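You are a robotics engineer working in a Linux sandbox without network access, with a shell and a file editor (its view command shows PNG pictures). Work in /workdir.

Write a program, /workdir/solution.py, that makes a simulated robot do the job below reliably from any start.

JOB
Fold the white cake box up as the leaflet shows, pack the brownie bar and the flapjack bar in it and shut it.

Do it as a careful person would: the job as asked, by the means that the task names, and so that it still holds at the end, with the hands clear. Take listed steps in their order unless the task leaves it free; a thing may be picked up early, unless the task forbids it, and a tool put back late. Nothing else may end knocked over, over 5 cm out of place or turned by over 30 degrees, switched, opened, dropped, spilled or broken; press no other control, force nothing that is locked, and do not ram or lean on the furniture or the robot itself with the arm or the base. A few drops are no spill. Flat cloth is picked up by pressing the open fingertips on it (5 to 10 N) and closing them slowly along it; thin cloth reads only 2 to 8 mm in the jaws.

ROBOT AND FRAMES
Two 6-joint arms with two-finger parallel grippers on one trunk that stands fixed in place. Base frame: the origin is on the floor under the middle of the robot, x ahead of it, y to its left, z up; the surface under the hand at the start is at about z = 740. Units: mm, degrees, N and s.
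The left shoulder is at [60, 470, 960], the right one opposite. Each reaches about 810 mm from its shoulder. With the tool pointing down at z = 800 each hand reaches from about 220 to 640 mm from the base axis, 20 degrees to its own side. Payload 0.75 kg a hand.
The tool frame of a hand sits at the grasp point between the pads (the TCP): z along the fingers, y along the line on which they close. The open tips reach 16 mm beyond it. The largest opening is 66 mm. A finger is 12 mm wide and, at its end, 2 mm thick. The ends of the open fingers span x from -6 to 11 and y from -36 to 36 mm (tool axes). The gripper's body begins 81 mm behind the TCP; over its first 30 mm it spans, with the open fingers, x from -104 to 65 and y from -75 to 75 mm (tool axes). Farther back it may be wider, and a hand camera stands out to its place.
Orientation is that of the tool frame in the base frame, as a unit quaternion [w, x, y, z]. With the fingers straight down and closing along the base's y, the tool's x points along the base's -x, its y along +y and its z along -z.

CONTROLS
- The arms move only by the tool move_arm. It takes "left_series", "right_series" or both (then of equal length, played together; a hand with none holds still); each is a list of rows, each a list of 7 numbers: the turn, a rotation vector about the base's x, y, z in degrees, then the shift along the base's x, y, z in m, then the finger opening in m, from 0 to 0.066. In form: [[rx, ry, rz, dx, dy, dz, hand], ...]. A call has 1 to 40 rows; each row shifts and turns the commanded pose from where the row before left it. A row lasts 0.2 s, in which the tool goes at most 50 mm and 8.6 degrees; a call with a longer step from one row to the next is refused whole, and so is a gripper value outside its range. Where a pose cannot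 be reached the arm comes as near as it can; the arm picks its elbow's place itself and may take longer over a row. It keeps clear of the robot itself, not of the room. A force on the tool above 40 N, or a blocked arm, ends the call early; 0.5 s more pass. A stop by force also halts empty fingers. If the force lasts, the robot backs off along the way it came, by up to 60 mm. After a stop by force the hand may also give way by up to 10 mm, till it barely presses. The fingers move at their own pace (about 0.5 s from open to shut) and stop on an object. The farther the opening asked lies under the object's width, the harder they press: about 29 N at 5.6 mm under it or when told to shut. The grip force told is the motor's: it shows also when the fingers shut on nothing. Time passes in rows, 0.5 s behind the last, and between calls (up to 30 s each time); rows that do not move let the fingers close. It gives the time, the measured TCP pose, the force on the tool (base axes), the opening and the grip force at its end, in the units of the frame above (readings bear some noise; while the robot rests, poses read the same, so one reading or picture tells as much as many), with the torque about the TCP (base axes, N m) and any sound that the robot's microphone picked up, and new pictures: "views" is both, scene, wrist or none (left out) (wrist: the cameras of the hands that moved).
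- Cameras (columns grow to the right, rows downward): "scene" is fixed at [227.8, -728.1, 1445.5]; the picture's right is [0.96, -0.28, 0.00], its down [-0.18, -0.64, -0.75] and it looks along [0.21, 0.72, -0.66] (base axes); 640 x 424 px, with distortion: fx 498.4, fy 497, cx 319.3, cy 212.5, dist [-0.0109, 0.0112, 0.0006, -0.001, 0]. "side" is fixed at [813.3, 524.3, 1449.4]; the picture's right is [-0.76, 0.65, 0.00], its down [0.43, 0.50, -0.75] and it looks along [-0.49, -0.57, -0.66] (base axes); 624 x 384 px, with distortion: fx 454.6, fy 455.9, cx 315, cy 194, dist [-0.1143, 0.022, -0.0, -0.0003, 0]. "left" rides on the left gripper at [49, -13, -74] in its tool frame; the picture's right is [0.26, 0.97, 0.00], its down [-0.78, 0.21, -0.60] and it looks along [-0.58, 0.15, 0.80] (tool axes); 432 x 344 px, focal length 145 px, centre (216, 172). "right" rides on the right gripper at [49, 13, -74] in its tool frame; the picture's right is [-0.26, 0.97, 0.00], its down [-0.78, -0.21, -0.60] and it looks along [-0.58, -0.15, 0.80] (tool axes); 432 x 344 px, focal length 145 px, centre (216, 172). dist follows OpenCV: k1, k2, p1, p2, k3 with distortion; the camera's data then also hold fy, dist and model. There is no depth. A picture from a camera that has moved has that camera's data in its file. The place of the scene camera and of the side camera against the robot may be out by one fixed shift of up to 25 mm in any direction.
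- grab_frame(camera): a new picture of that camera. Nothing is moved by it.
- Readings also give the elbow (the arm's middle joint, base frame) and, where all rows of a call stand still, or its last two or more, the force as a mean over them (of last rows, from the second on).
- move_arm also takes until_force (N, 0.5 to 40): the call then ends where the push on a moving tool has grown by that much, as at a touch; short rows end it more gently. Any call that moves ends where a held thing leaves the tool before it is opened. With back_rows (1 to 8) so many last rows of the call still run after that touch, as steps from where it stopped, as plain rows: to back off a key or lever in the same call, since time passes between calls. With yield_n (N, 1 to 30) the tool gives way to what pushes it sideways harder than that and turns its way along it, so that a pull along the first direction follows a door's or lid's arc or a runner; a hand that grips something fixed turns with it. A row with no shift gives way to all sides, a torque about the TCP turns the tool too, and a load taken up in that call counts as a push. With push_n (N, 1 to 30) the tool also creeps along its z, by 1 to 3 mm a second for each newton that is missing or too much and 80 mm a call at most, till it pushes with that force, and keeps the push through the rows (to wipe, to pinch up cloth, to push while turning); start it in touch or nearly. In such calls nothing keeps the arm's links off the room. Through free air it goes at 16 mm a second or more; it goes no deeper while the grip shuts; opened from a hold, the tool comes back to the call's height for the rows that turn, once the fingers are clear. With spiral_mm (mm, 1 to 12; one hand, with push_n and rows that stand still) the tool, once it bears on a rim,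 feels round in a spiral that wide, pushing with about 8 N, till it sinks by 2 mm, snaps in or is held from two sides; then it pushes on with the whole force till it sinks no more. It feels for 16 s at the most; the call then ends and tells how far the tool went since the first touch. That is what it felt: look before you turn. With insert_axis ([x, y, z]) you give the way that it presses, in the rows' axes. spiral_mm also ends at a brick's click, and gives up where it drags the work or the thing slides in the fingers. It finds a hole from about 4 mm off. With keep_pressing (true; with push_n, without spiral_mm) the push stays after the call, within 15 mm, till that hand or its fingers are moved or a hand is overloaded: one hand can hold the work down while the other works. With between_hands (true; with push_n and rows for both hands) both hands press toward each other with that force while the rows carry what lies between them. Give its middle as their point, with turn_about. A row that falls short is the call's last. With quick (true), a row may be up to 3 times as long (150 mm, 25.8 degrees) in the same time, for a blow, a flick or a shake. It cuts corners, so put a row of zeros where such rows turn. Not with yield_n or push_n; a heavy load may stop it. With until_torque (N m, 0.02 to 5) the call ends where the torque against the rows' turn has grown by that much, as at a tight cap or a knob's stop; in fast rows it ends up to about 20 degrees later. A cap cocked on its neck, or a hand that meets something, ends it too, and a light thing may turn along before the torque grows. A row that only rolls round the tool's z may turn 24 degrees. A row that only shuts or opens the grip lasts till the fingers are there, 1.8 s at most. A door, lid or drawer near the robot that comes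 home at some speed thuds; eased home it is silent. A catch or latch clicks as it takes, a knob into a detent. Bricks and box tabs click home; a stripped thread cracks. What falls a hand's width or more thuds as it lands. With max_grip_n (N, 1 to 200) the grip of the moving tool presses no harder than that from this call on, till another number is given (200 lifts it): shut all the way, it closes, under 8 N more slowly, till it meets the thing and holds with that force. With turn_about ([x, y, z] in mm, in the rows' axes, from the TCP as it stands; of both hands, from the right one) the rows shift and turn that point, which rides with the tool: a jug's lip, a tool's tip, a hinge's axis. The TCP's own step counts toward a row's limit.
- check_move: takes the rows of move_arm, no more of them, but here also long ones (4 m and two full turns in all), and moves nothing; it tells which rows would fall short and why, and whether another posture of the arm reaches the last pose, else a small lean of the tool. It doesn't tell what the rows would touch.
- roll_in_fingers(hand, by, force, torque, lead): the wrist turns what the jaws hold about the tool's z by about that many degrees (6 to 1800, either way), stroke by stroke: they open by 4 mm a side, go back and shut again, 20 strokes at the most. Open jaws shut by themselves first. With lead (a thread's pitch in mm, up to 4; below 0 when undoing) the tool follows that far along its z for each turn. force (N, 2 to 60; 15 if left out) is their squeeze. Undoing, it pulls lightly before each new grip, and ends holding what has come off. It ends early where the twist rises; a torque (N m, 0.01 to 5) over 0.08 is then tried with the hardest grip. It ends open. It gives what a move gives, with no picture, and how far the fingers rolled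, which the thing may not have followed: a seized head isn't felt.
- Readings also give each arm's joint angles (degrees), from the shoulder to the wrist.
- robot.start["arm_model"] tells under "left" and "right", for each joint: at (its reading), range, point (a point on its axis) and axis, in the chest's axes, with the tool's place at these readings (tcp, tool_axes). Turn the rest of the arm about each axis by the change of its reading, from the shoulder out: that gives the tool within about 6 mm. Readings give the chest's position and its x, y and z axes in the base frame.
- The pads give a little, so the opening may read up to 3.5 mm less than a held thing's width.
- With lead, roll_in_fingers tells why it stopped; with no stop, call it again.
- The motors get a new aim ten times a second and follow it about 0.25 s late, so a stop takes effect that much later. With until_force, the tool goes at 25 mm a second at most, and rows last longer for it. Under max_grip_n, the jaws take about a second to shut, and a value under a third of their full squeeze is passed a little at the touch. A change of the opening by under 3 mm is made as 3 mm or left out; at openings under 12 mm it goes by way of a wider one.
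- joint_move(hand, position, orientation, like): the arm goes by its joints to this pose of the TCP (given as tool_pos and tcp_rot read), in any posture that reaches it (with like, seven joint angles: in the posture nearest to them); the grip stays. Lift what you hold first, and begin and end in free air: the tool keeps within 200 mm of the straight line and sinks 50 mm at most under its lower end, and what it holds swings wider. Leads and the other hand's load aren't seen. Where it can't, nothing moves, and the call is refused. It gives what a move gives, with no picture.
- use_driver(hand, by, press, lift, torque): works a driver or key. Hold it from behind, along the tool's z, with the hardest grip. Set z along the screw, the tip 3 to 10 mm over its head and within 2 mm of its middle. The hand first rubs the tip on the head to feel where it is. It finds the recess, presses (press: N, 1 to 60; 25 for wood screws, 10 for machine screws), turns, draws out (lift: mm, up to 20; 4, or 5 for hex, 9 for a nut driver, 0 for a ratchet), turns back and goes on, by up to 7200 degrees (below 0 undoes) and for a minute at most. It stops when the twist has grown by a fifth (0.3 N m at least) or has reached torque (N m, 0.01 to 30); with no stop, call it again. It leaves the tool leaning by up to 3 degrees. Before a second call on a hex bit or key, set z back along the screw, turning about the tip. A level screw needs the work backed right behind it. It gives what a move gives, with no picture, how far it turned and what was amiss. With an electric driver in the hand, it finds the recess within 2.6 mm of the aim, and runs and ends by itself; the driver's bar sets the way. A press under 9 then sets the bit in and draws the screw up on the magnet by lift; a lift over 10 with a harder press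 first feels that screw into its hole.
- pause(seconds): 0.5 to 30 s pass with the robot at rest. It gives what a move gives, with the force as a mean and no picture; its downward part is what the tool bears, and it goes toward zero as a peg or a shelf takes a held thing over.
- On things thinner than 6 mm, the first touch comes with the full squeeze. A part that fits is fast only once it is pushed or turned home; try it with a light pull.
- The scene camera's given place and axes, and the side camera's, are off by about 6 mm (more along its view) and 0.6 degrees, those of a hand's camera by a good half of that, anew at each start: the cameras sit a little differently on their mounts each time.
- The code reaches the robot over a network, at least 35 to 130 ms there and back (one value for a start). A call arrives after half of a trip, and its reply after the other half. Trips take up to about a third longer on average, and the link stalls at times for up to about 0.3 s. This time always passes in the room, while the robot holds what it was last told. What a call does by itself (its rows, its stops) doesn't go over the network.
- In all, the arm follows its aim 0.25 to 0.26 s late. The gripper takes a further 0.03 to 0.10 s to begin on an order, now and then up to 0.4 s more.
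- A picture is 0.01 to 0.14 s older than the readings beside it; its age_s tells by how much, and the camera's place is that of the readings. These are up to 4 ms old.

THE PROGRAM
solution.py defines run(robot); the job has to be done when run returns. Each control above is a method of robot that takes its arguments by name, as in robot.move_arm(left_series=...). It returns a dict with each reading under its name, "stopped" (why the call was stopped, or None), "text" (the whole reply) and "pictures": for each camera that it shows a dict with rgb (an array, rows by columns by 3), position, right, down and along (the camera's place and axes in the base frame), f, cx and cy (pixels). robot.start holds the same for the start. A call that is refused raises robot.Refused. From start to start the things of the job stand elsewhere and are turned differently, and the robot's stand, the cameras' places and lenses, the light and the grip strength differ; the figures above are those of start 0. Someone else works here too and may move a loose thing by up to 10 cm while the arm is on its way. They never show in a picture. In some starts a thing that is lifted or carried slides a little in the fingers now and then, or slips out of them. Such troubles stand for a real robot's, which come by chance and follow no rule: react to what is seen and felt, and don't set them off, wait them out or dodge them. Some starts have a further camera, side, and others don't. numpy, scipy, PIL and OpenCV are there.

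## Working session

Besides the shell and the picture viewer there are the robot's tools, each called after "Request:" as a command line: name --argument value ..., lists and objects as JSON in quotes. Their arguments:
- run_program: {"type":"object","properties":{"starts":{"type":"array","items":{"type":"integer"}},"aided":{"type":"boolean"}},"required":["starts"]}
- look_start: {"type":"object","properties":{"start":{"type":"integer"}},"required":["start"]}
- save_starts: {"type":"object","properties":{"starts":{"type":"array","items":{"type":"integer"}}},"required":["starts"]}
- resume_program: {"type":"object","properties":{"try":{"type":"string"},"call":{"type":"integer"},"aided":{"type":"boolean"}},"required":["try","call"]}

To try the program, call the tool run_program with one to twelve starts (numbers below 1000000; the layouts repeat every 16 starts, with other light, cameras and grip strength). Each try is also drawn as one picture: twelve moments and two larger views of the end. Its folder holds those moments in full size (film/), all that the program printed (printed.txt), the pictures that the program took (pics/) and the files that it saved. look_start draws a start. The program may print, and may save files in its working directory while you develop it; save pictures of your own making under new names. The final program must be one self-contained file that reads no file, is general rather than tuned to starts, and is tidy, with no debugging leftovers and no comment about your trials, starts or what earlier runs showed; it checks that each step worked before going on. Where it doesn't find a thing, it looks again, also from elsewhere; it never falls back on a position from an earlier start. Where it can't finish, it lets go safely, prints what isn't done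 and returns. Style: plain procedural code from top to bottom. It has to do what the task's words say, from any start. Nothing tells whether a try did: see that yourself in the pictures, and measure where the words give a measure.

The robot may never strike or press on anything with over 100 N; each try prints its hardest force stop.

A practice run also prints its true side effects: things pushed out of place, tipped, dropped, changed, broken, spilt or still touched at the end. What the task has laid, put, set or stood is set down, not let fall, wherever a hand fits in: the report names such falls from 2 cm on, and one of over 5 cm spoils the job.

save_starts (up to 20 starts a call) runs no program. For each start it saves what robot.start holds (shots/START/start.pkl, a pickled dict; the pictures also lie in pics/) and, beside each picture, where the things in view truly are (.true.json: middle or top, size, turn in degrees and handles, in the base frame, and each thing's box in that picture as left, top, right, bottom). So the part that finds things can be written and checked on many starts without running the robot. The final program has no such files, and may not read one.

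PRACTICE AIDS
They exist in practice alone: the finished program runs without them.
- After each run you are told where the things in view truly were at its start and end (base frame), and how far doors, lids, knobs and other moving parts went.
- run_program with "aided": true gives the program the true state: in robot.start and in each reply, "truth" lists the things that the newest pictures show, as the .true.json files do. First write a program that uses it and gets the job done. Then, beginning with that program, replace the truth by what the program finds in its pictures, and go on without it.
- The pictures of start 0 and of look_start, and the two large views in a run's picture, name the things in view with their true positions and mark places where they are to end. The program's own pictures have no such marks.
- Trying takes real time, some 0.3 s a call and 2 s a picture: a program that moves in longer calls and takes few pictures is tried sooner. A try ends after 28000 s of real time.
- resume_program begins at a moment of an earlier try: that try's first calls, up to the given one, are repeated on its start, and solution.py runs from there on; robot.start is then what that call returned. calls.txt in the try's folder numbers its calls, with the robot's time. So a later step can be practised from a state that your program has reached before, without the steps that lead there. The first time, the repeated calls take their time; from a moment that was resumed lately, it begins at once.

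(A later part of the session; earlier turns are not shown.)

```bash
cd /workdir; cat job1.py job2.py
```

```text
# ---------------------------------------------------------------- poses and looks

SIDES_POSE = np.array([390.0, -100.0, 0.0])     # where the box lies while each part of it is folded
FRONT_POSE = np.array([390.0, -20.0, 0.0])
BASE = (0.0, 0.0, 0.0)
DOWN, ALONG_X, ALONG_Y = np.array([0, 0, -1.0]), np.array([1.0, 0, 0]), np.array([0, 1.0, 0])
# Fingertips, finger direction and closing direction of the right hand's calibration poses.
SURVEY = [((330, -180, 90), (0.2, 0.8, -1), (0, 1, 0)), ((420, -220, 130), (-0.5, 0.7, -1), (1, 0, 0)),
          ((400, -80, 100), (0, 0, -1), (1, 0, 0)), ((330, 20, 90), (0.4, -0.2, -1), (1, 1, 0)),
          ((370, -160, 100), (-0.5, -0.5, -1), (-1, 0, 0)), ((420, -80, 160), (-0.5, 0.7, -1), (-1, -1, 0)),
          ((380, 20, 160), (0.6, 0.4, -1), (-1, -1, 0)), ((350, -190, 160), (0.6, -0.6, -1), (-1, -1, 0))]


def at(tip, z, y, opening=0.0, finger=0, on=None):
    """A waypoint with the fingertips (or the one on this side of the jaws) at a point of the box frame."""
    origin, axes = place_of(state["box"] if on is None else on)
    R = axes @ frame(z, np.asarray(y, float))
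    return origin + axes @ tip - R @ (TIP + [0, finger * opening / 2, 0]), R, opening


def mirrored(hand, tip, z, y):
    """A pose given for the right hand, as it is for this hand."""
    flip = np.array([1, 1 if hand == "right" else -1, 1])
    return flip * tip, flip * z, flip * y * flip[1]


def rest(*hands, **options):
    """Take hands up and aside, where their cameras overlook the table."""
    ways = {}
    for hand in hands:
        up = raised(state[hand]["goal"], 130)
        ways[hand] = [up] + swing(hand, at(*mirrored(hand, (330, -300, 230), (0, 0.15, -1), ALONG_Y), 66, on=BASE), up)
    return move(**ways, step=35, degrees=8, **options)


def look(*cameras):
    return [view for camera in cameras for view in views_in(state["robot"].grab_frame(camera=camera))]


def grip(hand, opening, force=200):
    state[hand]["opening"] = opening
    rows = [[0.0] * 6 + [opening / 1000]] * 2
    return take_readings(state["robot"].move_arm(**{hand + "_series": rows}, max_grip_n=force))[hand + "_width"]


def calibrate(poses):
    """Find the flat blank, and the errors of the arms and cameras from pictures of it."""
    for _ in range(3):
        overview = views_in(rest(*HANDS, views="both"))
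        views = []
        for hand in HANDS:
            for pose in poses:
                views += views_in(move(**{hand: swing(hand, at(*mirrored(hand, *pose), 66, on=(0, -30, 0)))},
                                       step=35, degrees=8, views="wrist"))
            overview += views_in(rest(hand, views="wrist"))
        score, state["box"] = search_blank(overview + views)
        fit_box(overview, (20, 14, 9, 5), calibrate=True)
        agreeing = fit_box(overview + views, (20, 14, 9, 5, 3, 3), calibrate=True)
        for hand in HANDS:
            state[hand]["goal"] = true_pose(state[hand], state[hand]["q"])
        note("calibrate", score, agreeing, overview + views)
        if np.sum(agreeing < 25) <= len(agreeing) // 5:
            return
    raise Failed("the flat box isn't seen clearly")


def locate_blank(views):
    """Measure the flat blank's pose again; search for it if it isn't where it was."""
    if fit_box(views, (12, 7, 4, 3)).sum() < 60 * len(views):
        views = views + look("scene", *HANDS)
        state["box"] = search_blank(views)[1]
        if fit_box(views, (12, 7, 4, 3)).sum() < 150:
            raise Failed("the flat box isn't seen")


# ---------------------------------------------------------------- the bars

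BARS = ("brownie", "flapjack")
BAR_GRIP = 5.0      # N, well under what dents cake


def find_bar(name):
    """Pose of a bar, seen from the resting hands or else from over the table's left half."""
    views = views_in(rest(*HANDS, views="both"))
    for tip in ((400, 200, 200), (450, 50, 200), None):
        score, pose = search_bar(views, name)
        if score > 0.45:
            return pose
        if tip:
            views = views_in(travel("left", at(tip, (0.2, -0.3, -1), ALONG_Y, 66, on=BASE), 180, views="both"))
    raise Failed("the %s bar isn't seen" % name)


def over_bar(pose, height, lean, opening=66):
    """Waypoint of the left hand across a bar, with a lean across and along it."""
    return at((0, 0, height), (lean[0], -lean[1], -1), ALONG_X, opening, on=pose)


def plan_carry(pose, goals):
    """The way round and the lean with which the left hand reaches a bar and one of the goals."""
    for lean in [(across, along) for across in (0, 0.12, -0.12) for along in (0, 0.3, 0.55, 0.85)]:
        options = []
        for source in (pose, pose + [0, 0, 180]):
            for goal in goals:
                q = [posture("left", over_bar(place, height, lean)) for place in (source, goal) for height in (5, 70)]
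                if all(angles is not None and angles[2] > 0.4 for angles in q):
                    options.append((abs(q[0][5] - 0.5) + abs(q[2][5] - 0.5), source, goal))
        if options:
            return (*min(options, key=lambda option: option[0])[1:], lean)
    return None


def carry_bar(name, pose, goals, floor=0.0, clearance=10.0):
    """Pick a bar up lightly with the left hand and set it down at a goal.  False if it got away."""
    for _ in range(4):
        plan = plan_carry(pose, goals)
        if plan is None:
            return False
        pose, goal, lean = plan
        hover = over_bar(pose, 36, lean)
        if np.linalg.norm(hover[0] - state["left"]["goal"][0]) > 40:
            travel("left", hover, 90)
        score, seen = search_bar(views_in(move(left=swing("left", hover), views="wrist")), name, pose)
        note("bar", name, score, pose, seen, lean)
        if score < 0.4:
            return False
        seen[2] = pose[2] + (seen[2] - pose[2] + 90) % 180 - 90
        shift, pose = np.abs(seen - pose), seen
        if shift.max() < 8:
            break
    else:
        return False
    move(left=over_bar(pose, 28, lean))
    settle("left", within=2)
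    move(left=over_bar(pose, 5, lean), step=8)
    width = grip("left", 0, BAR_GRIP)
    note("gripped", width, state["robot"].last["left_grip_force"])
    if 34 < width < 50:
        height = 5 + floor + clearance
        up = over_bar(pose, height, lean, 0)
        way = [up] + [raised(step, height) for step in swing("left", over_bar(goal, height, lean, 0), up)]
        move(left=way, step=20)
        settle("left", within=2)
        if 34 < state["left"]["width"] < 50:
            move(left=over_bar(goal, 4 + floor, lean, 0), step=6, free=False)
    held = 34 < state["left"]["width"] < 50
    note("set down", state["left"]["width"])
    grip("left", 55 if floor else 66)
    move(left=raised(state["left"]["goal"], 80), step=12)
    return held


def clear_bars():
    """Put the bars that lie where the box will be worked on aside, as far as the left hand reaches them."""
    for _ in range(6):
        views = views_in(rest(*HANDS, views="both"))
        bars = {}
        for name in BARS:
            score, pose = search_bar(views, name)
            bars[name] = pose if score > 0.45 else find_bar(name)
        for name, other in (BARS, BARS[::-1]):
            pose = bars[name]
            nearest = pose[1] - np.abs(place_of(pose)[1][1, :2]) @ BAR[:2] / 2
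            spots = [np.array([x, 320.0, 0.0]) for x in (480, 330, 405) if np.hypot(*(bars[other][:2] - [x, 320])) > 120]
            goals = [spot + [0, 0, yaw] for spot in spots[:1] for yaw in (90, 70, 110)]
            if nearest < FRONT_POSE[1] + 290 and plan_carry(pose, goals):
                carry_bar(name, pose, goals)
                break
        else:
            return


# ---------------------------------------------------------------- sliding the box

def slide(goal, spots):
    """Press the shut fingers on spots of the card and slide it to a pose."""
    leans = {"left": (0.3, -0.6, -1), "right": (0, 0.1, -1)}

    def fingers(pose, height, force=(0, 0, 0)):
        origin, axes = place_of(pose)
        return {hand: (*at(origin + axes @ [*spot, height] - [0, 0, TABLE], leans[hand], ALONG_Y, on=BASE), force)
                for hand, spot in spots.items()}

    start = state["box"].copy()
    for hand, pose in fingers(start, 30).items():
        travel(hand, pose)
    locate_blank(look(*spots))
    if np.abs(state["box"] - start).max() > 10:
        return
    start = state["box"].copy()
    move(**fingers(start, 12), step=8)
    move(**fingers(start, 2), step=5, free=False)
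    middle = (start + goal) / 2 + [0, 25 * (np.linalg.norm((goal - start)[:2]) < 40), 0]
    path = [fingers(start, 2, 14 * DOWN)]
    for a, b in ((start, middle), (middle, goal)):
        drag = 6 * unit([*(b - a)[:2], 0])
        path += [fingers(pose, 2, drag + 14 * DOWN) for pose in np.linspace(a, b, int(np.abs((b - a) / [12, 12, 3]).max()) + 2)[1:]]
    move(**{hand: [poses[hand] for poses in path + [fingers(goal, 3), fingers(goal, 12)]] for hand in spots}, free=False)
    note("slid", *spots)
    state["box"] = goal.copy()
    locate_blank(views_in(move(**fingers(goal, 70), step=15, views="both")))


def bring_blank():
    """Slide the flat blank to the work pose, with the bars out of its way."""
    for _ in range(6):
        clear_bars()
        locate_blank(look("scene", *HANDS))
        off = SIDES_POSE - state["box"]
        note("blank", off)
        if np.abs(off[:2]).max() < 10 and abs(off[2]) < 3:
            return
        origin, axes = place_of(state["box"])
        beyond = np.hypot(*((origin + axes @ [0, 160, 0])[:2] - state["left"]["point"][1][:2])) - 660
        if beyond > 0:
            slide(state["box"] + [*unit(off[:2]) * (beyond + 30), 0], {"right": (0, 0)})
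        else:
            rear = [y for y in (-285, -240, -200, -160) if (origin + axes @ [0, y, 0])[0] > 285] + [-110]
            slide(SIDES_POSE, {"left": (0, 160), "right": (0, rear[0])})
    raise Failed("the flat box doesn't slide to where both hands reach it")

# ---------------------------------------------------------------- folding

HOLD = 20.0     # N with which one hand keeps the card in place


def hold(hand, spot, z, y, toward=(0, 0), force=HOLD):
    """Press the shut fingertips on a spot of the flat card, leaning a little toward where the other hand will push from."""
    travel(hand, at((*spot, 16), z, y))
    settle(hand, within=2, tries=2)
    move(**{hand: at((*spot, 2), z, y)}, step=4, free=False)
    note("touch", hand)
    bear(hand, place_of(state["box"])[1] @ [6 * toward[0], 6 * toward[1], -force])
    note("press", hand)


def pad_by(hinge, outward, y, opening=66, tilt=5.0):
    """Waypoints for the pad of an open hand beside a flat flap: by distance outward from its hinge, height and push."""
    outward = np.array([*outward, 0.0])

    def pad(distance, height, push=(0, 0)):
        pose = at([*hinge, height] + distance * outward, DOWN - np.tan(np.radians(tilt)) * outward, y, opening, np.sign(outward @ y))
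        return *pose, place_of(state["box"])[1] @ (push[0] * outward - push[1] * DOWN)

    return pad


def break_crease(hand, hinge, outward, y, length, angle, pin=6.0, extra=0.0, times=1):
    """Pin the card beside a crease with one fingertip, take the flat flap's edge on the other pad, and tip the hand."""
    outward, shift = np.array([*outward, 0.0]), np.zeros(3)
    wide = min(66.0, length + pin + 5)

    def fingers(tipped, height, opening, press=0.0, width=None):
        z = DOWN + np.tan(np.radians(tipped - 2.4)) * outward
        pose = at([*hinge, height] - pin * outward, z, y, width or opening, -np.sign(outward @ y))
        return pose[0] + shift, pose[1], opening, press * DOWN

    def pinch(tipped):
        width = length + pin * np.cos(np.radians(tipped))
        return fingers(tipped, 2, length + pin - 14, 22 + extra, width)

    for _ in range(times + 4):
        travel(hand, fingers(0, 25, wide), 70)
        move(**{hand: fingers(0, 14, wide)})
        for _ in range(4):
            settle(hand)
            move(**{hand: [fingers(0, 2, wide), fingers(0, 2, wide, 22)]}, step=4, free=False)
            off = (miss_of(hand) + shift) * [1, 1, 0]
            if abs(off @ place_of(state["box"])[1] @ outward) < 2:
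                break
            shift -= 0.8 * off
            move(**{hand: [fingers(0, 3, wide), fingers(0, 14, wide)]}, step=4, free=False)
        move(**{hand: [pinch(0)] * 5}, free=False, max_grip_n=9)
        note("edge", hand)
        reply = move(**{hand: [pinch(a) for a in np.linspace(3, angle, 10)]}, free=False, views="both")
        note("tipped %.1f" % reply[hand + "_grip_force"], hand)
        times -= reply[hand + "_grip_force"] > 3
        move(**{hand: [fingers(angle, 3, wide - 4, 4), fingers(angle, 10, wide)]}, step=8, free=False, max_grip_n=200)
        move(**{hand: fingers(angle / 2, 70, 66)}, step=15, views="both")
        note("off", hand)
        locate_box()
        if not times:
            return
    raise Failed("a flap doesn't come up off the table")


def dwell(seconds=7.0):
    """Keep a crease bent for a while, so that it sets."""
    take_readings(state["robot"].pause(seconds=seconds))


def fold_over(hand, pad, length, angle, push=4.0):
    """Catch the lifted edge of a flap on the pad, lead it over to an angle and let the crease set there."""
    def over(a, push):
        c, s = np.cos(np.radians(a)), np.sin(np.radians(a))
        return pad((length - 9) * c + 1.5 * s, 1.5 + (length - 9) * s - 1.5 * c, (-push * s, push * c))

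    travel(hand, pad(length + 8, 14), 75)
    move(**{hand: [pad(length + 8, 1), pad(length - 2, 1)]}, step=8, free=False)
    move(**{hand: [over(a, max(0, a - 70) / 18) for a in (10, 25, 45, 70, 90, 105, 125, 140) if a < angle - 8] + [over(angle - 8, push)]}, step=5, free=False)
    dwell(2)
    move(**{hand: over(angle, push)}, step=2, free=False)
    dwell()
    tell("over", hand, pic=True)
    move(**{hand: [over(angle - 20, 0), over(angle - 55, 0), pad(35, length + 15)]}, step=10, views="both")
    note("free", hand)


def raise_sides(first=True):
    if first:
        for side in (-1, 1):
            break_crease("right", (side * 81.5, -55), (side, 0), -ALONG_X, 53.5, 40, extra=12 * (side > 0))
            state["folds"]["side", side] = 18
        rest("right")
        hold("left", (0, 35), (0.1, -0.65, -1), -ALONG_X)
        locate_box()
    for side in (-1, 1):
        fold_over("right", pad_by((side * 81.5, -55), (side, 0), ALONG_X), 53.5, 158, 7)
        state["folds"].update({("side", side): 92, ("ear", side, 1): -30, ("ear", side, -1): -30})
        locate_box(("side", side), ("ear", side, 1), ("ear", side, -1))
        need("RS" if side < 0 else "LS", 78)


def locate_box(*creases):
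    agreeing = fit_box(look("scene", *HANDS), (14, 8, 4, 3), creases)
    note("located", agreeing)
```

```bash
cd /workdir; cat job3.py job4.py
```

```text
def let_go(hand):
    """Take the push off the fingertips, then draw them straight back."""
    bear(hand, np.zeros(3))
    p, R = state[hand]["goal"]
    move(**{hand: [(p + [0, 0, 8], R, None), (p + [0, 0, 30] - 60 * R[:, 2], R, None)]}, step=12)


def fold_ear(hand, side, end, angle):
    """Sweep an ear round with the inner finger, well past square, while the outer finger backs the side wall."""
    def fingers(inner, outer, along, height, lean=0.8):
        z = (-0.012 * max(0, inner - 105) * (side < 0), -lean * end, -1)
        return at((side * (inner + outer) / 2, end * (83.2 + along), height), z, -end * ALONG_X, outer - inner)

    def sweep(a, outer=0, lean=0.8):
        across, along = 45 * np.sin(np.radians(a)), 45 * np.cos(np.radians(a))
        inner = 82.7 - across + 1.5 * np.sign(along)
        return fingers(inner, max(inner, outer), along + 7, 13 + across * (0.12 if a <= 90 else 0.08), lean)

    start = 96 + 60 * np.sin(np.radians(-min(0, state["folds"]["ear", side, end])))
    travel(hand, fingers(start, start, 95, 45), 90)
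    locate_box(("side", side))
    move(**{hand: [fingers(start, start, 72, 15), fingers(start, start, 46, 13)]}, step=10)
    move(**{hand: [sweep(-10), sweep(10), sweep(30, 70), sweep(50, 90), sweep(70, 94), sweep(88, 93, 0.55)]}, step=8, free=False, views="both")
    note("square", hand)
    move(**{hand: [sweep(105, 88, 0.3), sweep(120, 85, 0.3), sweep(135, 85, 0.3), sweep(angle, 85, 0.3)]}, step=6, free=False)
    dwell()
    tell("set", hand, pic=True)
    move(**{hand: [fingers(inner, 85, -30, 15, 0.3) for inner in (47, 38, 29, 20)] + [fingers(17, 82, -30, 15, 0.3)] * 2}, free=False)
    move(**{hand: [fingers(22, 88, -33, 25, 0.3), fingers(24, 90, -30, 75, 0.3)]}, step=15, views="both")
    note("off", hand)
    state["folds"]["ear", side, end] = 88


def drag(hand, goal):
    """Draw the box to a place with the hand that holds it down."""
    shift = np.array([*(goal - state["box"])[:2], 0])
    p, R = state[hand]["goal"]
    force = 8 * unit(shift) + 20 * DOWN
    move(**{hand: [(p, R, None, force), (p + shift, R, None, force), (p + shift, R, None, 20 * DOWN)]}, step=10, free=False)
    note("dragged", hand)
    state["box"] = state["box"] + [*(tip_of(hand) - p - R @ TIP)[:2], 0]
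    let_go(hand)
    rest(hand)
    locate_box()


def fold_ears():
    let_go("left")
    hold("left", (0, 100), (0.1, -0.65, -1), -ALONG_X)
    for side in (1, -1):
        fold_ear("right", side, -1, 149)
    rest("right")
    check("back_ears")
    drag("left", FRONT_POSE)
    hold("right", (0, -25), (0, 0.65, -1), ALONG_X)
    check("front_pose")
    for side in (1, -1):
        fold_ear("left", side, 1, 149)


def jaws(lower, upper, push=(0, 0)):
    """Waypoint of the left hand with its two fingertips at these (Y, Z) in the middle of the box."""
    across = np.subtract(lower, upper)
    pose = at((0, *np.add(lower, upper) / 2), (0, across[1], -across[0]), (0, *across), np.linalg.norm(across))
    return *pose, place_of(state["box"])[1] @ [0, *push]


def fold_front():
    locate_box()
    break_crease("left", (0, 146.3), (0, 1), ALONG_Y, 52.5, 36, pin=4.5, times=2)
    raise_front()
    need("FW", 20)
    check("raised")
    roll_front()


def raise_front():
    pad = pad_by((0, 86.7), (0, 1), ALONG_Y, 52, 45)
    move(left=[pad(125, 35), pad(122, 6)], step=10, free=False)
    move(left=[pad(103, 4), pad(99, 14)], step=6, free=False, views="both")
    note("under", "left")
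    for arc in (((93, 25), (90, 40)), ((88, 55), (88, 70), (88, 85), (88, 95))):
        move(left=[pad(r * np.cos(np.radians(a)), r * np.sin(np.radians(a))) for r, a in arc], step=10, free=False, views="both")
        note("up", "left")
    dwell(3)
    move(left=[pad(40, 85), pad(90, 90), pad(125, 90)], step=15, views="both")
    note("free", "left")


def roll_front():
    def tip(angle, opening, tilt=48):
        angle, tilt = np.radians([angle, tilt])
        upper = np.array([86.7 + 94 * np.cos(angle), 1.5 + 94 * np.sin(angle)])
        return jaws(upper + max(opening, 0.1) * np.array([np.cos(tilt), -np.sin(tilt)]), upper)

    move(left=[jaws((205.1, 69.9), (205, 70)), jaws((185.1, 54.9), (185, 55))], step=15)
    move(left=[tip(angle, opening) for angle, opening in ((35, 0), (55, 15), (70, 35), (85, 55))], step=10, free=False, views="both")
    note("upright", "left")
    for lower, upper in (((110, 55), (68, 95)), ((98, 46), (52, 85)), ((95, 38), (42, 70)), ((94, 30), (38, 52)), ((93, 22), (43, 32)), ((99, 16), (49, 20)), ((105, 11), (55, 12))):
        move(left=jaws(lower, upper), step=6, degrees=4, free=False, views="both")
        note("roll", "left")
    check("low")
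    seat_tabs()


def seat_tabs():
    def astride(y, height, tilt, opening=0):
        return at((0, y, height), (0, np.tan(np.radians(tilt)), -1), ALONG_Y, opening)

    for _ in range(8):
        grip("left", 45)
        move(left=astride(81, 14, 10, 45), free=False)
        grip("left", 0)
        tell("tilted", "left", pic=True)
        move(left=astride(82, 15, -2), degrees=2, free=False)
        tell("pinch", "left", pic=True)
        if state["left"]["width"] < 11:
            break
    else:
        raise Failed("the inner wall doesn't go in")
    grip("left", 0, 12)
    move(left=[(*astride(83, 12, 0), 20 * DOWN), (*astride(83, 5, 0), 24 * DOWN)], step=2, free=False, views="both")
    tell("down", "left")
    bear("left", np.zeros(3))
    grip("left", 30)
    tell("open", "left", pic=True)
    move(left=[astride(82, 75, 0, 30), at((0, 82, 75), DOWN, ALONG_X, 0)], step=15)
    move(left=[at((0, 82, 66), DOWN, ALONG_X)])
    reply = move(left=[at((0, 82, 57), DOWN, ALONG_X), (*at((0, 82, 55), DOWN, ALONG_X), 20 * DOWN)], step=4, free=False, views="both")
    tell("press", "left")
    move(left=[at((0, 82, 57), DOWN, ALONG_X), at((0, 82, 68), DOWN, ALONG_X)], step=4, free=False, views="both")
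    tell("off", "left")
```

```bash
cd /workdir; cat job5.py dev.py exp/full.py exp/e34.py
```

```text
LID_POSE = np.array([390.0, 100.0, 0.0])


def on_panel(name, point, **folds):
    """Where a point of the flat blank lies in the box frame with some creases at other angles."""
    origin, axes = folded(BASE, {**state["folds"], **folds})[name]
    return origin + axes @ point - [0, 0, TABLE]


def shift_box(goal):
    """Take the box by its front wall and slide it to a pose."""
    travel("left", at((0, 83.4, 75), DOWN, ALONG_Y, 40), 90)
    settle("left", within=2)
    move(left=at((0, 83.4, 30), DOWN, ALONG_Y, 40), step=10)
    width = grip("left", 0, 15)
    note("front gripped", width)
    state["box"] = goal.copy()
    move(left=at((0, 83.4, 30), DOWN, ALONG_Y), step=10, degrees=3)
    settle("left", within=2)
    tell("shifted", "left", pic=True)
    grip("left", 40)
    move(left=at((0, 83.4, 90), DOWN, ALONG_Y, 40), step=15)
    locate_box()


def loosen_lid():
    for side in (-1, 1):
        break_crease("right", (side * 77.1, -245), (side, 0), -ALONG_X, 45.3, 40, extra=12 * (side > 0))
        state["folds"]["wing", side] = 19
    break_crease("right", (0, -303), (0, -1), ALONG_Y, 44.9, 38)
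    state["folds"]["flap"] = 17


def raise_back():
    def fingers(back, lid, opening, finger):
        point = on_panel("flap", (0, -325, 1.5 + 2.5 * finger), back=back, lid=lid)
        return at(np.maximum(point, [0, -400, 1 + 0.7 * opening * (finger > 0)]), (0, 1, -1), ALONG_Y, opening, finger)

    hold("left", (0, 0), (0.1, -0.65, -1), -ALONG_X)
    travel("right", at((0, -360, 25), (0, 1, -1), ALONG_Y, 40, -1), 75)
    move(right=[at((0, -358, 5), (0, 1, -1), ALONG_Y, 40, -1), at((0, -336, 3), (0, 1, -1), ALONG_Y, 40, -1)], step=8, free=False, views="both")
    note("under", "right")
    for arc in ((4, 10, 20), (30, 40, 50, 60), (70, 80, 90)):
        move(right=[fingers(a, min(20, 0.6 * a), 40, -1) for a in arc], step=15, free=False, views="both")
        note("up", "right")
    move(right=[fingers(70, 12, 40, -1), fingers(55, 8, 40, -1)] + [fingers(a, 0, 40, 1) for a in (45, 35, 25, 15)], step=25, free=False, views="both")
    note("laid", "right")
    move(right=[fingers(8, 0, 16, 1), fingers(0, 0, 16, 1)], step=10, free=False)
    dwell()
    tell("laid", "right", pic=True)
    let_go("left")
    tell("tray", "left", pic=True)
    hold("left", (0, -185), (0.1, -0.55, -1), -ALONG_X)
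    move(right=[at((0, -330, 2), (0, 1, -1), ALONG_Y, 40, -1), at((0, -365, 4), (0, 1, -1), ALONG_Y, 40, -1), at((0, -375, 50), (0, 1, -1), ALONG_Y, 40, -1)], step=15, free=False, views="both")
    note("free", "right")


def fold_flaps():
    for side in (-1, 1):
        locate_box()
        fold_over("right", pad_by((side * 77.1, -268), (side, 0), ALONG_X), 45.3, 155, 7)
        state["folds"]["wing", side] = 96
    fold_flap()


def fold_flap():
    fold_over("right", pad_by((0, -303), (0, -1), ALONG_Y, 25, 35), 44.9, 115, 3)
    state["folds"]["flap"] = 69


def behind_lid(back, lid, along=70.0, lean=1.0, force=0.0):
    """Waypoint of the right fingertips on the outside of the lid."""
    return *at(on_panel("lid", (0, -139.7 - along, -2), back=back, lid=lid), (0, lean, -1), -ALONG_X), force * DOWN


def on_front(tipped=0.0, opening=0.0, height=25.0):
    """Waypoint of the left fingers astride the front wall, with the box tipped over its front edge."""
    R = turn([-np.radians(tipped), 0, 0])
    return at([0, 88.2, 0] + R @ [0, -4.8, height], R @ DOWN, ALONG_Y, opening)


def stand_lid():
    let_go("left")
    rest(*HANDS)
    locate_box()
    travel("left", on_front(0, 40, 75), 90)
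    travel("right", at((0, -345, 15), (0, 1, -1), -ALONG_X), 100)
    settle(*HANDS, within=2)
    move(left=on_front(0, 40), step=10)
    note("front gripped", grip("left", 0, 20))
    move(left=[on_front(a) for a in (5, 10, 15, 20)], degrees=3, free=False, views="both")
    note("lid", "left")
    move(right=at((0, -275, 8), (0, 1, -1), -ALONG_X), step=12, free=False)
    move(left=[on_front(a) for a in (15, 10, 5, 0)], degrees=3, free=False, views="both")
    note("under", "right")
    for arc in ((15, 25, 35, 45), (55, 65, 75, 85, 92)):
        move(right=[behind_lid(a, min(20, 0.5 * a), 135) for a in arc], step=15, free=False, views="both")
        note("up", "right")
    dwell()
    move(right=[behind_lid(a, 8, 135) for a in (75, 60, 45, 30, 20)], step=20, free=False, views="both")
    note("free", "right")
    state["folds"].update(back=41, lid=9)
    grip("left", 40)
    move(left=on_front(0, 40, 90), step=15)


def pack():
    rest(*HANDS)
    locate_box("back")
    for name, y in zip(BARS, (22, -40)):
        origin, axes = place_of(state["box"])
        spot = np.array([*(origin + axes @ [0, y, 0])[:2], state["box"][2]])
        note("packed", carry_bar(name, find_bar(name), [spot + [0, 0, 90], spot - [0, 0, 90]], CARD, 70))
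        tell("packed", "left", pic=True)


def shut():
    rest(*HANDS)
    locate_box("back")
    rim = (0.1, -1, -1), -ALONG_X
    travel("left", at((0, 84, 70), *rim), 110)
    settle("left", within=2)
    move(left=[at((0, 84, 58), *rim), (*at((0, 84, 56), *rim), 12 * DOWN)], step=4, free=False)
    note("rim", "left")
    travel("right", behind_lid(20, 0, 120), 120)
    move(right=behind_lid(20, 0))
    settle("right", within=2)
    move(right=[behind_lid(a, min(20, 0.3 * a)) for a in (35, 45, 55, 65, 75, 85, 91)], step=20, free=False, views="both")
    note("up", "right")
    for arc in ((30, 36), (42, 48), (55, 62)):
        move(right=[behind_lid(91, a) for a in arc], step=8, free=False, views="both")
        note("lid", "right")
    move(left=[at((0, 84, 58), *rim), at((0, 90, 62), *rim), at((0, 150, 90), *rim), at((0, 150, 150), *rim)], step=12, free=False)
    check("ajar")
    tuck()


def tuck():
    def corner(lid, flap, gap=0.0, shift=(0, 0)):
        lower = on_panel("flap", (0, -334, -gap), back=89, lid=lid, flap=flap)
        return jaws(lower[1:] + shift, on_panel("lid", (0, -278, -gap), back=89, lid=lid)[1:])

    p, R, opening, _ = corner(69, 70, 8)
    move(left=swing("left", (p - 25 * R[:, 2], R, opening)), right=behind_lid(91, 65), step=20)
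    settle("left", within=1.5)
    tell("over", "left", "right", pic=True)
    move(left=corner(69, 70), step=5, free=False)
    back = (0, 1, -1), -ALONG_X
    move(right=[behind_lid(91, 55), at((0, -104, 72), *back), at((0, -102, 36), *back), at((0, -91, 36), *back)], step=10, free=False, views="both")
    note("flap", "left", "right")
    for lid, flap in ((69, 82), (69, 93), (69, 104), (69, 116), (73, 116), (77, 116)):
        move(left=corner(lid, flap), step=3, degrees=3, free=False, views="both")
        note("flap", "left", "right")
    move(left=[jaws((82, 62), (46, 84)), jaws((83, 61), (48, 72)), jaws((82.5, 59), (50, 59))], step=3, degrees=3, free=False, views="both")
    note("flap", "left", "right")
    move(left=jaws((82.5, 55), (50, 55), (0, -12)), step=3, free=False)
    dwell()
    tell("home", "left", pic=True)
    move(left=[jaws((82.5, 58), (50, 58)), jaws((82.5, 100), (50, 100))], right=[at((0, -105, 40), *back), at((0, -130, 80), *back)], step=8, free=False, views="both")
    note("flap", "left", "right")
    rest(*HANDS)
    dwell(20)
    tell("later", "right", pic=True)

# ---------------------------------------------------------------- development helpers
import pickle, time
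np.set_printoptions(precision=1, suppress=True, linewidth=250)
OUT = open('out.txt', 'w'); LOG = []; NCALL = [0]; TRUTH = {}; STRICT = [2]
def say(*a):
    OUT.write(' '.join(f'{x:.2f}' if isinstance(x, (float, np.floating)) else str(x) for x in a) + '\n'); OUT.flush()
def truth(r):
    t = r.get('truth', [])
    if isinstance(t, dict): t = t['things']
    return {a['name'].replace('white cake box ', '').replace('white cake ', ''): a for a in t}
SHORT = {'right side': 'RS', 'left side': 'LS', 'right front ear': 'RFE', 'left front ear': 'LFE', 'right back ear': 'RBE', 'left back ear': 'LBE', 'front wall': 'FW', 'wall top': 'WT', 'inner wall': 'IW', 'back wall': 'BW', 'lid': 'LID', 'right lid wing': 'RW', 'left lid wing': 'LW', 'lid flap': 'LF'}
def angles(r):
    t = truth(r); b = t.get('box', {}); TRUTH.update(t)
    c = np.r_[b['centre'][:2], (b['yaw'] + 360) % 360 - 180] - state.get('box', 0) if b else ''
    return f"dbox {c}{' tilt %s' % b['tilt'] if b.get('tilt') else ''} " + changed(t)
AIMS = []
class Spy:
    def __init__(s, robot): s._arm = robot.start; s.robot = robot; s.start = robot.start; s.Refused = robot.Refused
    def __getattr__(s, n):
        def f(**k):
            if hasattr(s, '_arm'): AIMS.append((NCALL[0], {h: (state[h]['q'].copy(), state[h]['aim'].copy(), state[h]['lead'].copy(), s._arm.get(h + '_wrist_force'), s._arm.get(h + '_ft_torque')) for h in HANDS}))
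            r = getattr(s.robot, n)(**k); NCALL[0] += 1
            if 'left_wrist_force' in r: s._arm = r
            if r.get('pictures'): LOG.append((NCALL[0], r, {h: state[h]['q'].copy() for h in HANDS}, state.get('box'))); TRUTH.update(truth(r))
            if r.get('stopped'):
                say('  STOP', NCALL[0], r['stopped'][:90])
                if STRICT[0]: STRICT[0] -= 1
                if not STRICT[0]: raise Failed('stop')
            for l in r.get('text', '').split('\n'):
                if 'sound' in l or 'click' in l or 'short' in l: say('  TEXT', NCALL[0], l[:200])
            s.last = r
            return r
        return f
def to_box(p): o, B = place_of(state['box']); return B.T @ (p - o)
def tell(tag, *hands, pic=False):
    r = state['robot'].grab_frame(camera='scene') if pic else state['robot'].last; B = place_of(state['box'])[1]
    say(f"#{NCALL[0]} {tag}", *[f"{h[0].upper()} tip={to_box(tip_of(h))} miss={B.T @ miss_of(h)} F={(B.T @ state[h]['force']).round()} w={state[h]['width']:.0f}" for h in hands], angles(r) if r.get('pictures') else '')
def note(tag, *a):
    if tag == 'calibrate':
        tell('calibrate'); say('   ', a[0], a[1], state['box'])
        for h in HANDS:
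            V = [v for v in a[2] if v['name'] == h]; t = find_fingertips(V)
            say('   ', h, state[h]['cal'], None if t is None else (t - fingertip_pixels(V[0], state[h]['cal'])).ravel())
    elif tag == 'located': say(f'#{NCALL[0]} located', a[0], state['box'], est(), '| true', angles({'truth': list(TRUTH.values())}))
    elif tag == 'slid': tell(tag, *a)
    elif tag == 'blank': tell(f'blank {a[0]}')
    elif a and all(isinstance(x, str) and x in HANDS for x in a): tell(tag, *a)
    else: say(f'#{NCALL[0]}', tag, *a)
def dump():
    pickle.dump(LOG, open('log.pkl', 'wb')); pickle.dump(AIMS, open('aims.pkl', 'wb'))
    pickle.dump((NCALL[0], {k: v for k, v in state.items() if k != 'robot'}), open('cp_end.pkl', 'wb'))
def check(name):
    pickle.dump((NCALL[0], {k: v for k, v in state.items() if k != 'robot'}), open(f'cp_{name}.pkl', 'wb')); say('CHECKPOINT', name, NCALL[0])
def resume(robot, path):
    robot = Spy(robot); NCALL[0], d = pickle.load(open('/workdir/runs/' + path, 'rb'))
    state.update(d); [(state[h].setdefault('astray', False), state[h].setdefault('push', np.zeros(3))) for h in HANDS]; state.setdefault('folds', {}); state['robot'] = robot; robot.last = robot.start
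    return robot
def find_fingertips(views):
    """Pixels of the two open fingertips in a hand's camera, or None: the corners that stay dark in all its pictures."""
    light = np.max([view["rgb"].mean(2) for view in views], 0)
    tips = []
    for column, row in np.round(fingertip_pixels(views[0], np.zeros(18))).astype(int):
        window = cv2.resize(light[row - 20:row + 20, column - 20:column + 20], None, fx=5, fy=5)
        dark, ground = np.percentile(window, 2), np.percentile(window[:60], 5)
        if ground < dark + 30:
            return None
        rows, columns = np.nonzero(window < (dark + ground) / 2)
        lean = 0.6 * np.sign(column - views[0]["cx"] + 10)
        first = np.argmin(rows + lean * columns)
        tips.append([column - 20.4 + columns[first] / 5, row - 20.4 + rows[first] / 5])
    return np.array(tips)


def fingertip_pixels(view, cal):
    mount = view["place"] + cal[-6:-3], turn(np.radians(cal[-3:])) @ view["axes"]
    return project(view, FINGER_CORNERS, mount)


FINGER_CORNERS = np.array([[8.5, -33.0, 16.0], [8.5, 33.0, 16.0]])
NAME = {'RS': ('side', -1), 'LS': ('side', 1), 'RFE': ('ear', -1, 1), 'LFE': ('ear', 1, 1), 'RBE': ('ear', -1, -1), 'LBE': ('ear', 1, -1), 'FW': 'front', 'WT': 'top', 'IW': 'inner', 'BW': 'back', 'LID': 'lid', 'RW': ('wing', -1), 'LW': ('wing', 1), 'LF': 'flap'}
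def est(): return ' '.join(f"{s}={state['folds'][n]:.0f}" for s, n in NAME.items() if n in state['folds'])
def need(s, least):
    k = [k for k in SHORT if SHORT[k] == s][0]
    if TRUTH[k]['now'] < least: raise Failed(f'{s} only {TRUTH[k]["now"]}')
SHOWN = {}
def changed(t):
    out = [(s, t[k]['now']) for k, s in SHORT.items() if k in t and abs(t[k]['now'] - SHOWN.get(s, 0)) > 0.9]; SHOWN.update(out)
    return ' '.join(f'{s}={a:.0f}' for s, a in out)
def stages():
    def prepare(): calibrate(SURVEY[::2]); bring_blank(); calibrate(SURVEY)
    def shifted():
        state['folds'].update(front=90,top=90,inner=90)
        let_go('right'); rest('right'); shift_box(LID_POSE); rest('left')
    return [('cal',prepare),('sides',raise_sides),('ears',fold_ears),('front',fold_front),('shifted',shifted),('loose',loosen_lid),('laid',raise_back),('flaps',fold_flaps),('stood',stand_lid),('packed',pack),('shut',shut)]
def go(after=None,last=None):
    S=stages(); names=[n for n,_ in S]
    try:
        for n,f in S[names.index(after)+1 if after else 0:names.index(last)+1 if last else None]:
            f(); state['robot'].grab_frame(camera='scene'); say('STAGE',n,' '.join(f"{s}={TRUTH[k]['now']:.0f}" for k,s in SHORT.items() if k in TRUTH and abs(TRUTH[k]['now'])>1)); check(n)
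    except Failed as e: say('FAILED',e)
    finally: dump()
def run(robot):
    robot=Spy(robot); set_up(robot); STRICT[0]=6; go()
```

```bash
cd /workdir; ls shots | tr '\n' ' '; ls runs | tail -30 | tr '\n' ' '; cat lg.py t5.py mont.py mk.sh dr.py d1.py; cat lay2.py | head -50; du -sh runs; df -h . | tail -1
```

```text
0 1 10 11 12 13 14 15 2 3 4 5 6 7 8 9 040_start13 041_start13 042_start13 043_start13 044_start13 045_start13 046_start13 047_start13 048_start13 049_start13 050_start13 051_start13 052_start13 053_start13 054_start13 055_start13 056_start13 057_start13 058_start13 059_start13 060_start0 060_start1 060_start2 060_start4 061_start0 062_start1 062_start2 062_start4 062_start5 063_start4 # offline access to a run's log:  exec(open('lg.py').read()); V=load('018_start13')
import pickle,sys
exec(open('/workdir/core.py').read()+open('/workdir/vis.py').read()+open('/workdir/job1.py').read())
np.set_printoptions(precision=1,suppress=True,linewidth=250)
SHORT = {'right side': 'RS', 'left side': 'LS', 'right front ear': 'RFE', 'left front ear': 'LFE', 'right back ear': 'RBE', 'left back ear': 'LBE', 'front wall': 'FW', 'wall top': 'WT', 'inner wall': 'IW', 'back wall': 'BW', 'lid': 'LID', 'right lid wing': 'RW', 'left lid wing': 'LW', 'lid flap': 'LF'}
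def truth(r):
    t = r.get('truth', [])
    if isinstance(t, dict): t = t['things']
    return {a['name'].replace('white cake box ', '').replace('white cake ', ''): a for a in t}
def load(run):
    state.clear(); state.update(pickle.load(open(f'/workdir/runs/{run}/cp_end.pkl','rb'))[1]); V={}
    for n,r,q,b in pickle.load(open(f'/workdir/runs/{run}/log.pkl','rb')):
        for h in HANDS: state[h]['q']=q[h]
        t=truth(r); take_readings(r); q={h:state[h]['q'].copy() for h in HANDS}
        for v in views_in(r):
            v['truth']=t; v['est']=b; v['ang']={s:t[k]['now'] for k,s in SHORT.items() if k in t}; v['qs']=q
            if 'box' in t: v['box']=np.r_[t['box']['centre'][:2],(t['box']['yaw']+360)%360-180]
            V[n,v['name']]=v
    return V
def top(v,box,z=3,xr=(-150,150),yr=(-360,220),s=2.):
    X,Y=np.meshgrid(np.arange(*xr,1/s),np.arange(*yr,1/s),indexing='ij'); o,B=place_of(box)
    px=project(v,o+np.dstack([X,Y,np.full(X.shape,z)])@B.T).astype('f4')
    im=cv2.remap(v['rgb'],px[...,0],px[...,1],cv2.INTER_CUBIC).clip(0,255).astype('u1')[...,::-1].copy()
    for x in range(-200,201,20):
        i=int((x-xr[0])*s)
        if 0<=i<im.shape[0]: cv2.line(im,(0,i),(12,i),(0,255,255)); cv2.putText(im,str(x),(14,i+4),0,.35,(0,255,255))
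    for y in range(-400,301,20):
        j=int((y-yr[0])*s)
        if 0<=j<im.shape[1]: cv2.line(im,(j,0),(j,12),(0,255,255)); cv2.putText(im,str(y),(j-10,24),0,.35,(0,255,255))
    return im
NAME = {'RS': ('side', -1), 'LS': ('side', 1), 'RFE': ('ear', -1, 1), 'LFE': ('ear', 1, 1), 'RBE': ('ear', -1, -1), 'LBE': ('ear', 1, -1), 'FW': 'front', 'WT': 'top', 'IW': 'inner', 'BW': 'back', 'LID': 'lid', 'RW': ('wing', -1), 'LW': ('wing', 1), 'LF': 'flap'}
def est(): return ' '.join(f"{s}={state['folds'][n]:.0f}" for s, n in NAME.items() if n in state['folds'])
def draw(v,s=2):
    im=cv2.resize((255*(v['rgb']/255)**.7).astype('u1')[...,::-1].copy(),None,fx=s,fy=s)
    for n,(o,A) in folded(state['box'],state['folds']).items():
        for p in project(v,o+BORDERS[n][0]@A.T):
            if abs(p).max()<2000: cv2.circle(im,tuple(((p+.5)*s).astype(int).tolist()),1,(0,0,255),-1)
    return im
exec(open('lg.py').read())
import glob
ims=[]
for run in ['060_start0','062_start1','062_start4','062_start5']+[g.split('/')[1] for g in sorted(glob.glob('runs/*_start6'))[-1:]]:
    try: V=load(run)
    except Exception as e: print(run,e); continue
    vs=[v for (n,c),v in V.items() if n<14]
    t=[v for v in vs if 'box' in v][0]; box=t['box']
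    cov=[o+PANELS[n][2]@A.T for n,(o,A) in folded(box,{}).items()]
    for b in ('brownie bar','flapjack bar'):
        T=[v['truth'][b] for v in vs if b in v['truth']][0]; o,A=place_of((*T['centre'][:2],T['yaw'])); cov.append(o+np.array([(-23,-50,0),(23,-50,0),(23,50,0),(-23,50,0)])@A.T)
    map_table(vs,cov); im=cv2.applyColorMap(np.clip(128+state['room']*1.0+60*np.sign(state['room']),0,255).astype('u1'),cv2.COLORMAP_JET)
    for c in cov: cv2.polylines(im,[np.round((c[:,:2]-TABLE_GRID[0,0,:2])[:,::-1]/5).astype('i4')],True,(0,0,0))
    ims.append(im[::-1,::-1]); print(run,len(vs))
while len(ims)<6: ims.append(ims[0]*0)
cv2.imwrite('v/m.png',cv2.resize(np.vstack([np.hstack(ims[:3]),np.hstack(ims[3:])]),None,fx=1.4,fy=1.4))
import sys,cv2,numpy as np
# mont.py out cols scale files...
out,cols,sc=sys.argv[1],int(sys.argv[2]),float(sys.argv[3])
ims=[]
for f in sys.argv[4:]:
    crop=None
    if '@' in f: f,c=f.split('@'); crop=list(map(int,c.split(',')))
    im=cv2.imread(f)
    if crop: im=im[crop[1]:crop[3],crop[0]:crop[2]]
    im=(255*(im/255.)**0.7).astype('u1')
    im=cv2.resize(im,None,fx=sc,fy=sc,interpolation=cv2.INTER_CUBIC if sc>1 else cv2.INTER_AREA)
    cv2.putText(im,f.split('/')[-1][:-4],(3,12),0,0.42,(0,255,255),1); ims.append(im)
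h=max(i.shape[0] for i in ims); w=max(i.shape[1] for i in ims)
M=np.zeros((h*((len(ims)+cols-1)//cols),w*cols,3),'u1')
for k,i in enumerate(ims): M[k//cols*h:k//cols*h+i.shape[0],k%cols*w:k%cols*w+i.shape[1]]=i
cv2.imwrite(out,M)
#!/bin/bash
cat "$@" > /workdir/solution.py; python3 -m py_compile /workdir/solution.py
import sys,dry,numpy as np
src=''.join(open(f).read() for f in sys.argv[1:-1]); exec(src)
np.set_printoptions(precision=1,suppress=True)
def dead_band(arm,q): return np.zeros((2,6))
def bear(*a): pass
def note(*a): pass
def tell(*a,**k): pass
def check(*a): pass
def say(*a): pass
def need(*a): pass
robot=dry.Dry(globals()); set_up(robot); state['box']=SIDES_POSE.copy()
exec(open(sys.argv[-1]).read())
STRICT=[0]
def locate_box(*a): pass
def force_lead(*a): return np.zeros(6)
def note(tag,*a):
    if tag in("off","free","pinched","press","upright","dragged","roll","up","laid","under","lid","flap"): robot.report(tag)
def resume(*a):
    state["box"]=globals().get("POSE",state["box"]).copy()
    rest(*HANDS); state['folds'].update({('side',s):88 for s in(1,-1)}); state['folds'].update({('ear',s,e):-12 for s in(1,-1) for e in (1,-1)}); return robot
def dump(): pass
def say(*a): print(*a)
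exec(open(sys.argv[-1].replace('d1.py','exp/'+__import__('os').environ['E']+'.py')).read()); run(robot)
import pickle,numpy as np,cv2,sys
from fit0 import proj,cam
tiles=[]
K=0.3
v,u=np.mgrid[0:300,0:390]; P=np.c_[((290-v)/K).ravel(),((165-u)/K).ravel(),np.full(u.size,741.)]
for s in range(16):
    st=pickle.load(open(f'shots/{s}/start.pkl','rb')); ims=[]
    for n in st['pictures']:
        p=st['pictures'][n]; C,R=cam(p); uv=proj(p,C,R,P).astype('f4'); uv[((P-C)@R)[:,2]<20]=-9
        im=cv2.remap(p['rgb'],uv[:,0].reshape(u.shape),uv[:,1].reshape(u.shape),1).astype('f4')
        im/=np.percentile(p['rgb'],98); ims.append((n,im))
    d=dict(ims); out=d['scene'].copy()
    for n in ('side','right','left'):
        if n in d:
            m=(out.max(2)<0.2)&(d[n].max(2)>out.max(2)); out[m]=d[n][m]
    im=np.ascontiguousarray((255*out.clip(0,1)**.7).astype('u1')[...,::-1])
    for x in (200,400,600): cv2.line(im,(0,int(290-x*K)),(390,int(290-x*K)),(0,0,255))
    cv2.line(im,(165,0),(165,300),(0,0,255)); cv2.putText(im,str(s),(3,14),0,.5,(0,255,255)); tiles.append(im)
cv2.imwrite('v/a.png',np.vstack([np.hstack(tiles[i:i+4]) for i in range(0,16,4)]))
3.8G	runs
/dev/vda        252G  5.1G   77G   7% /
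```

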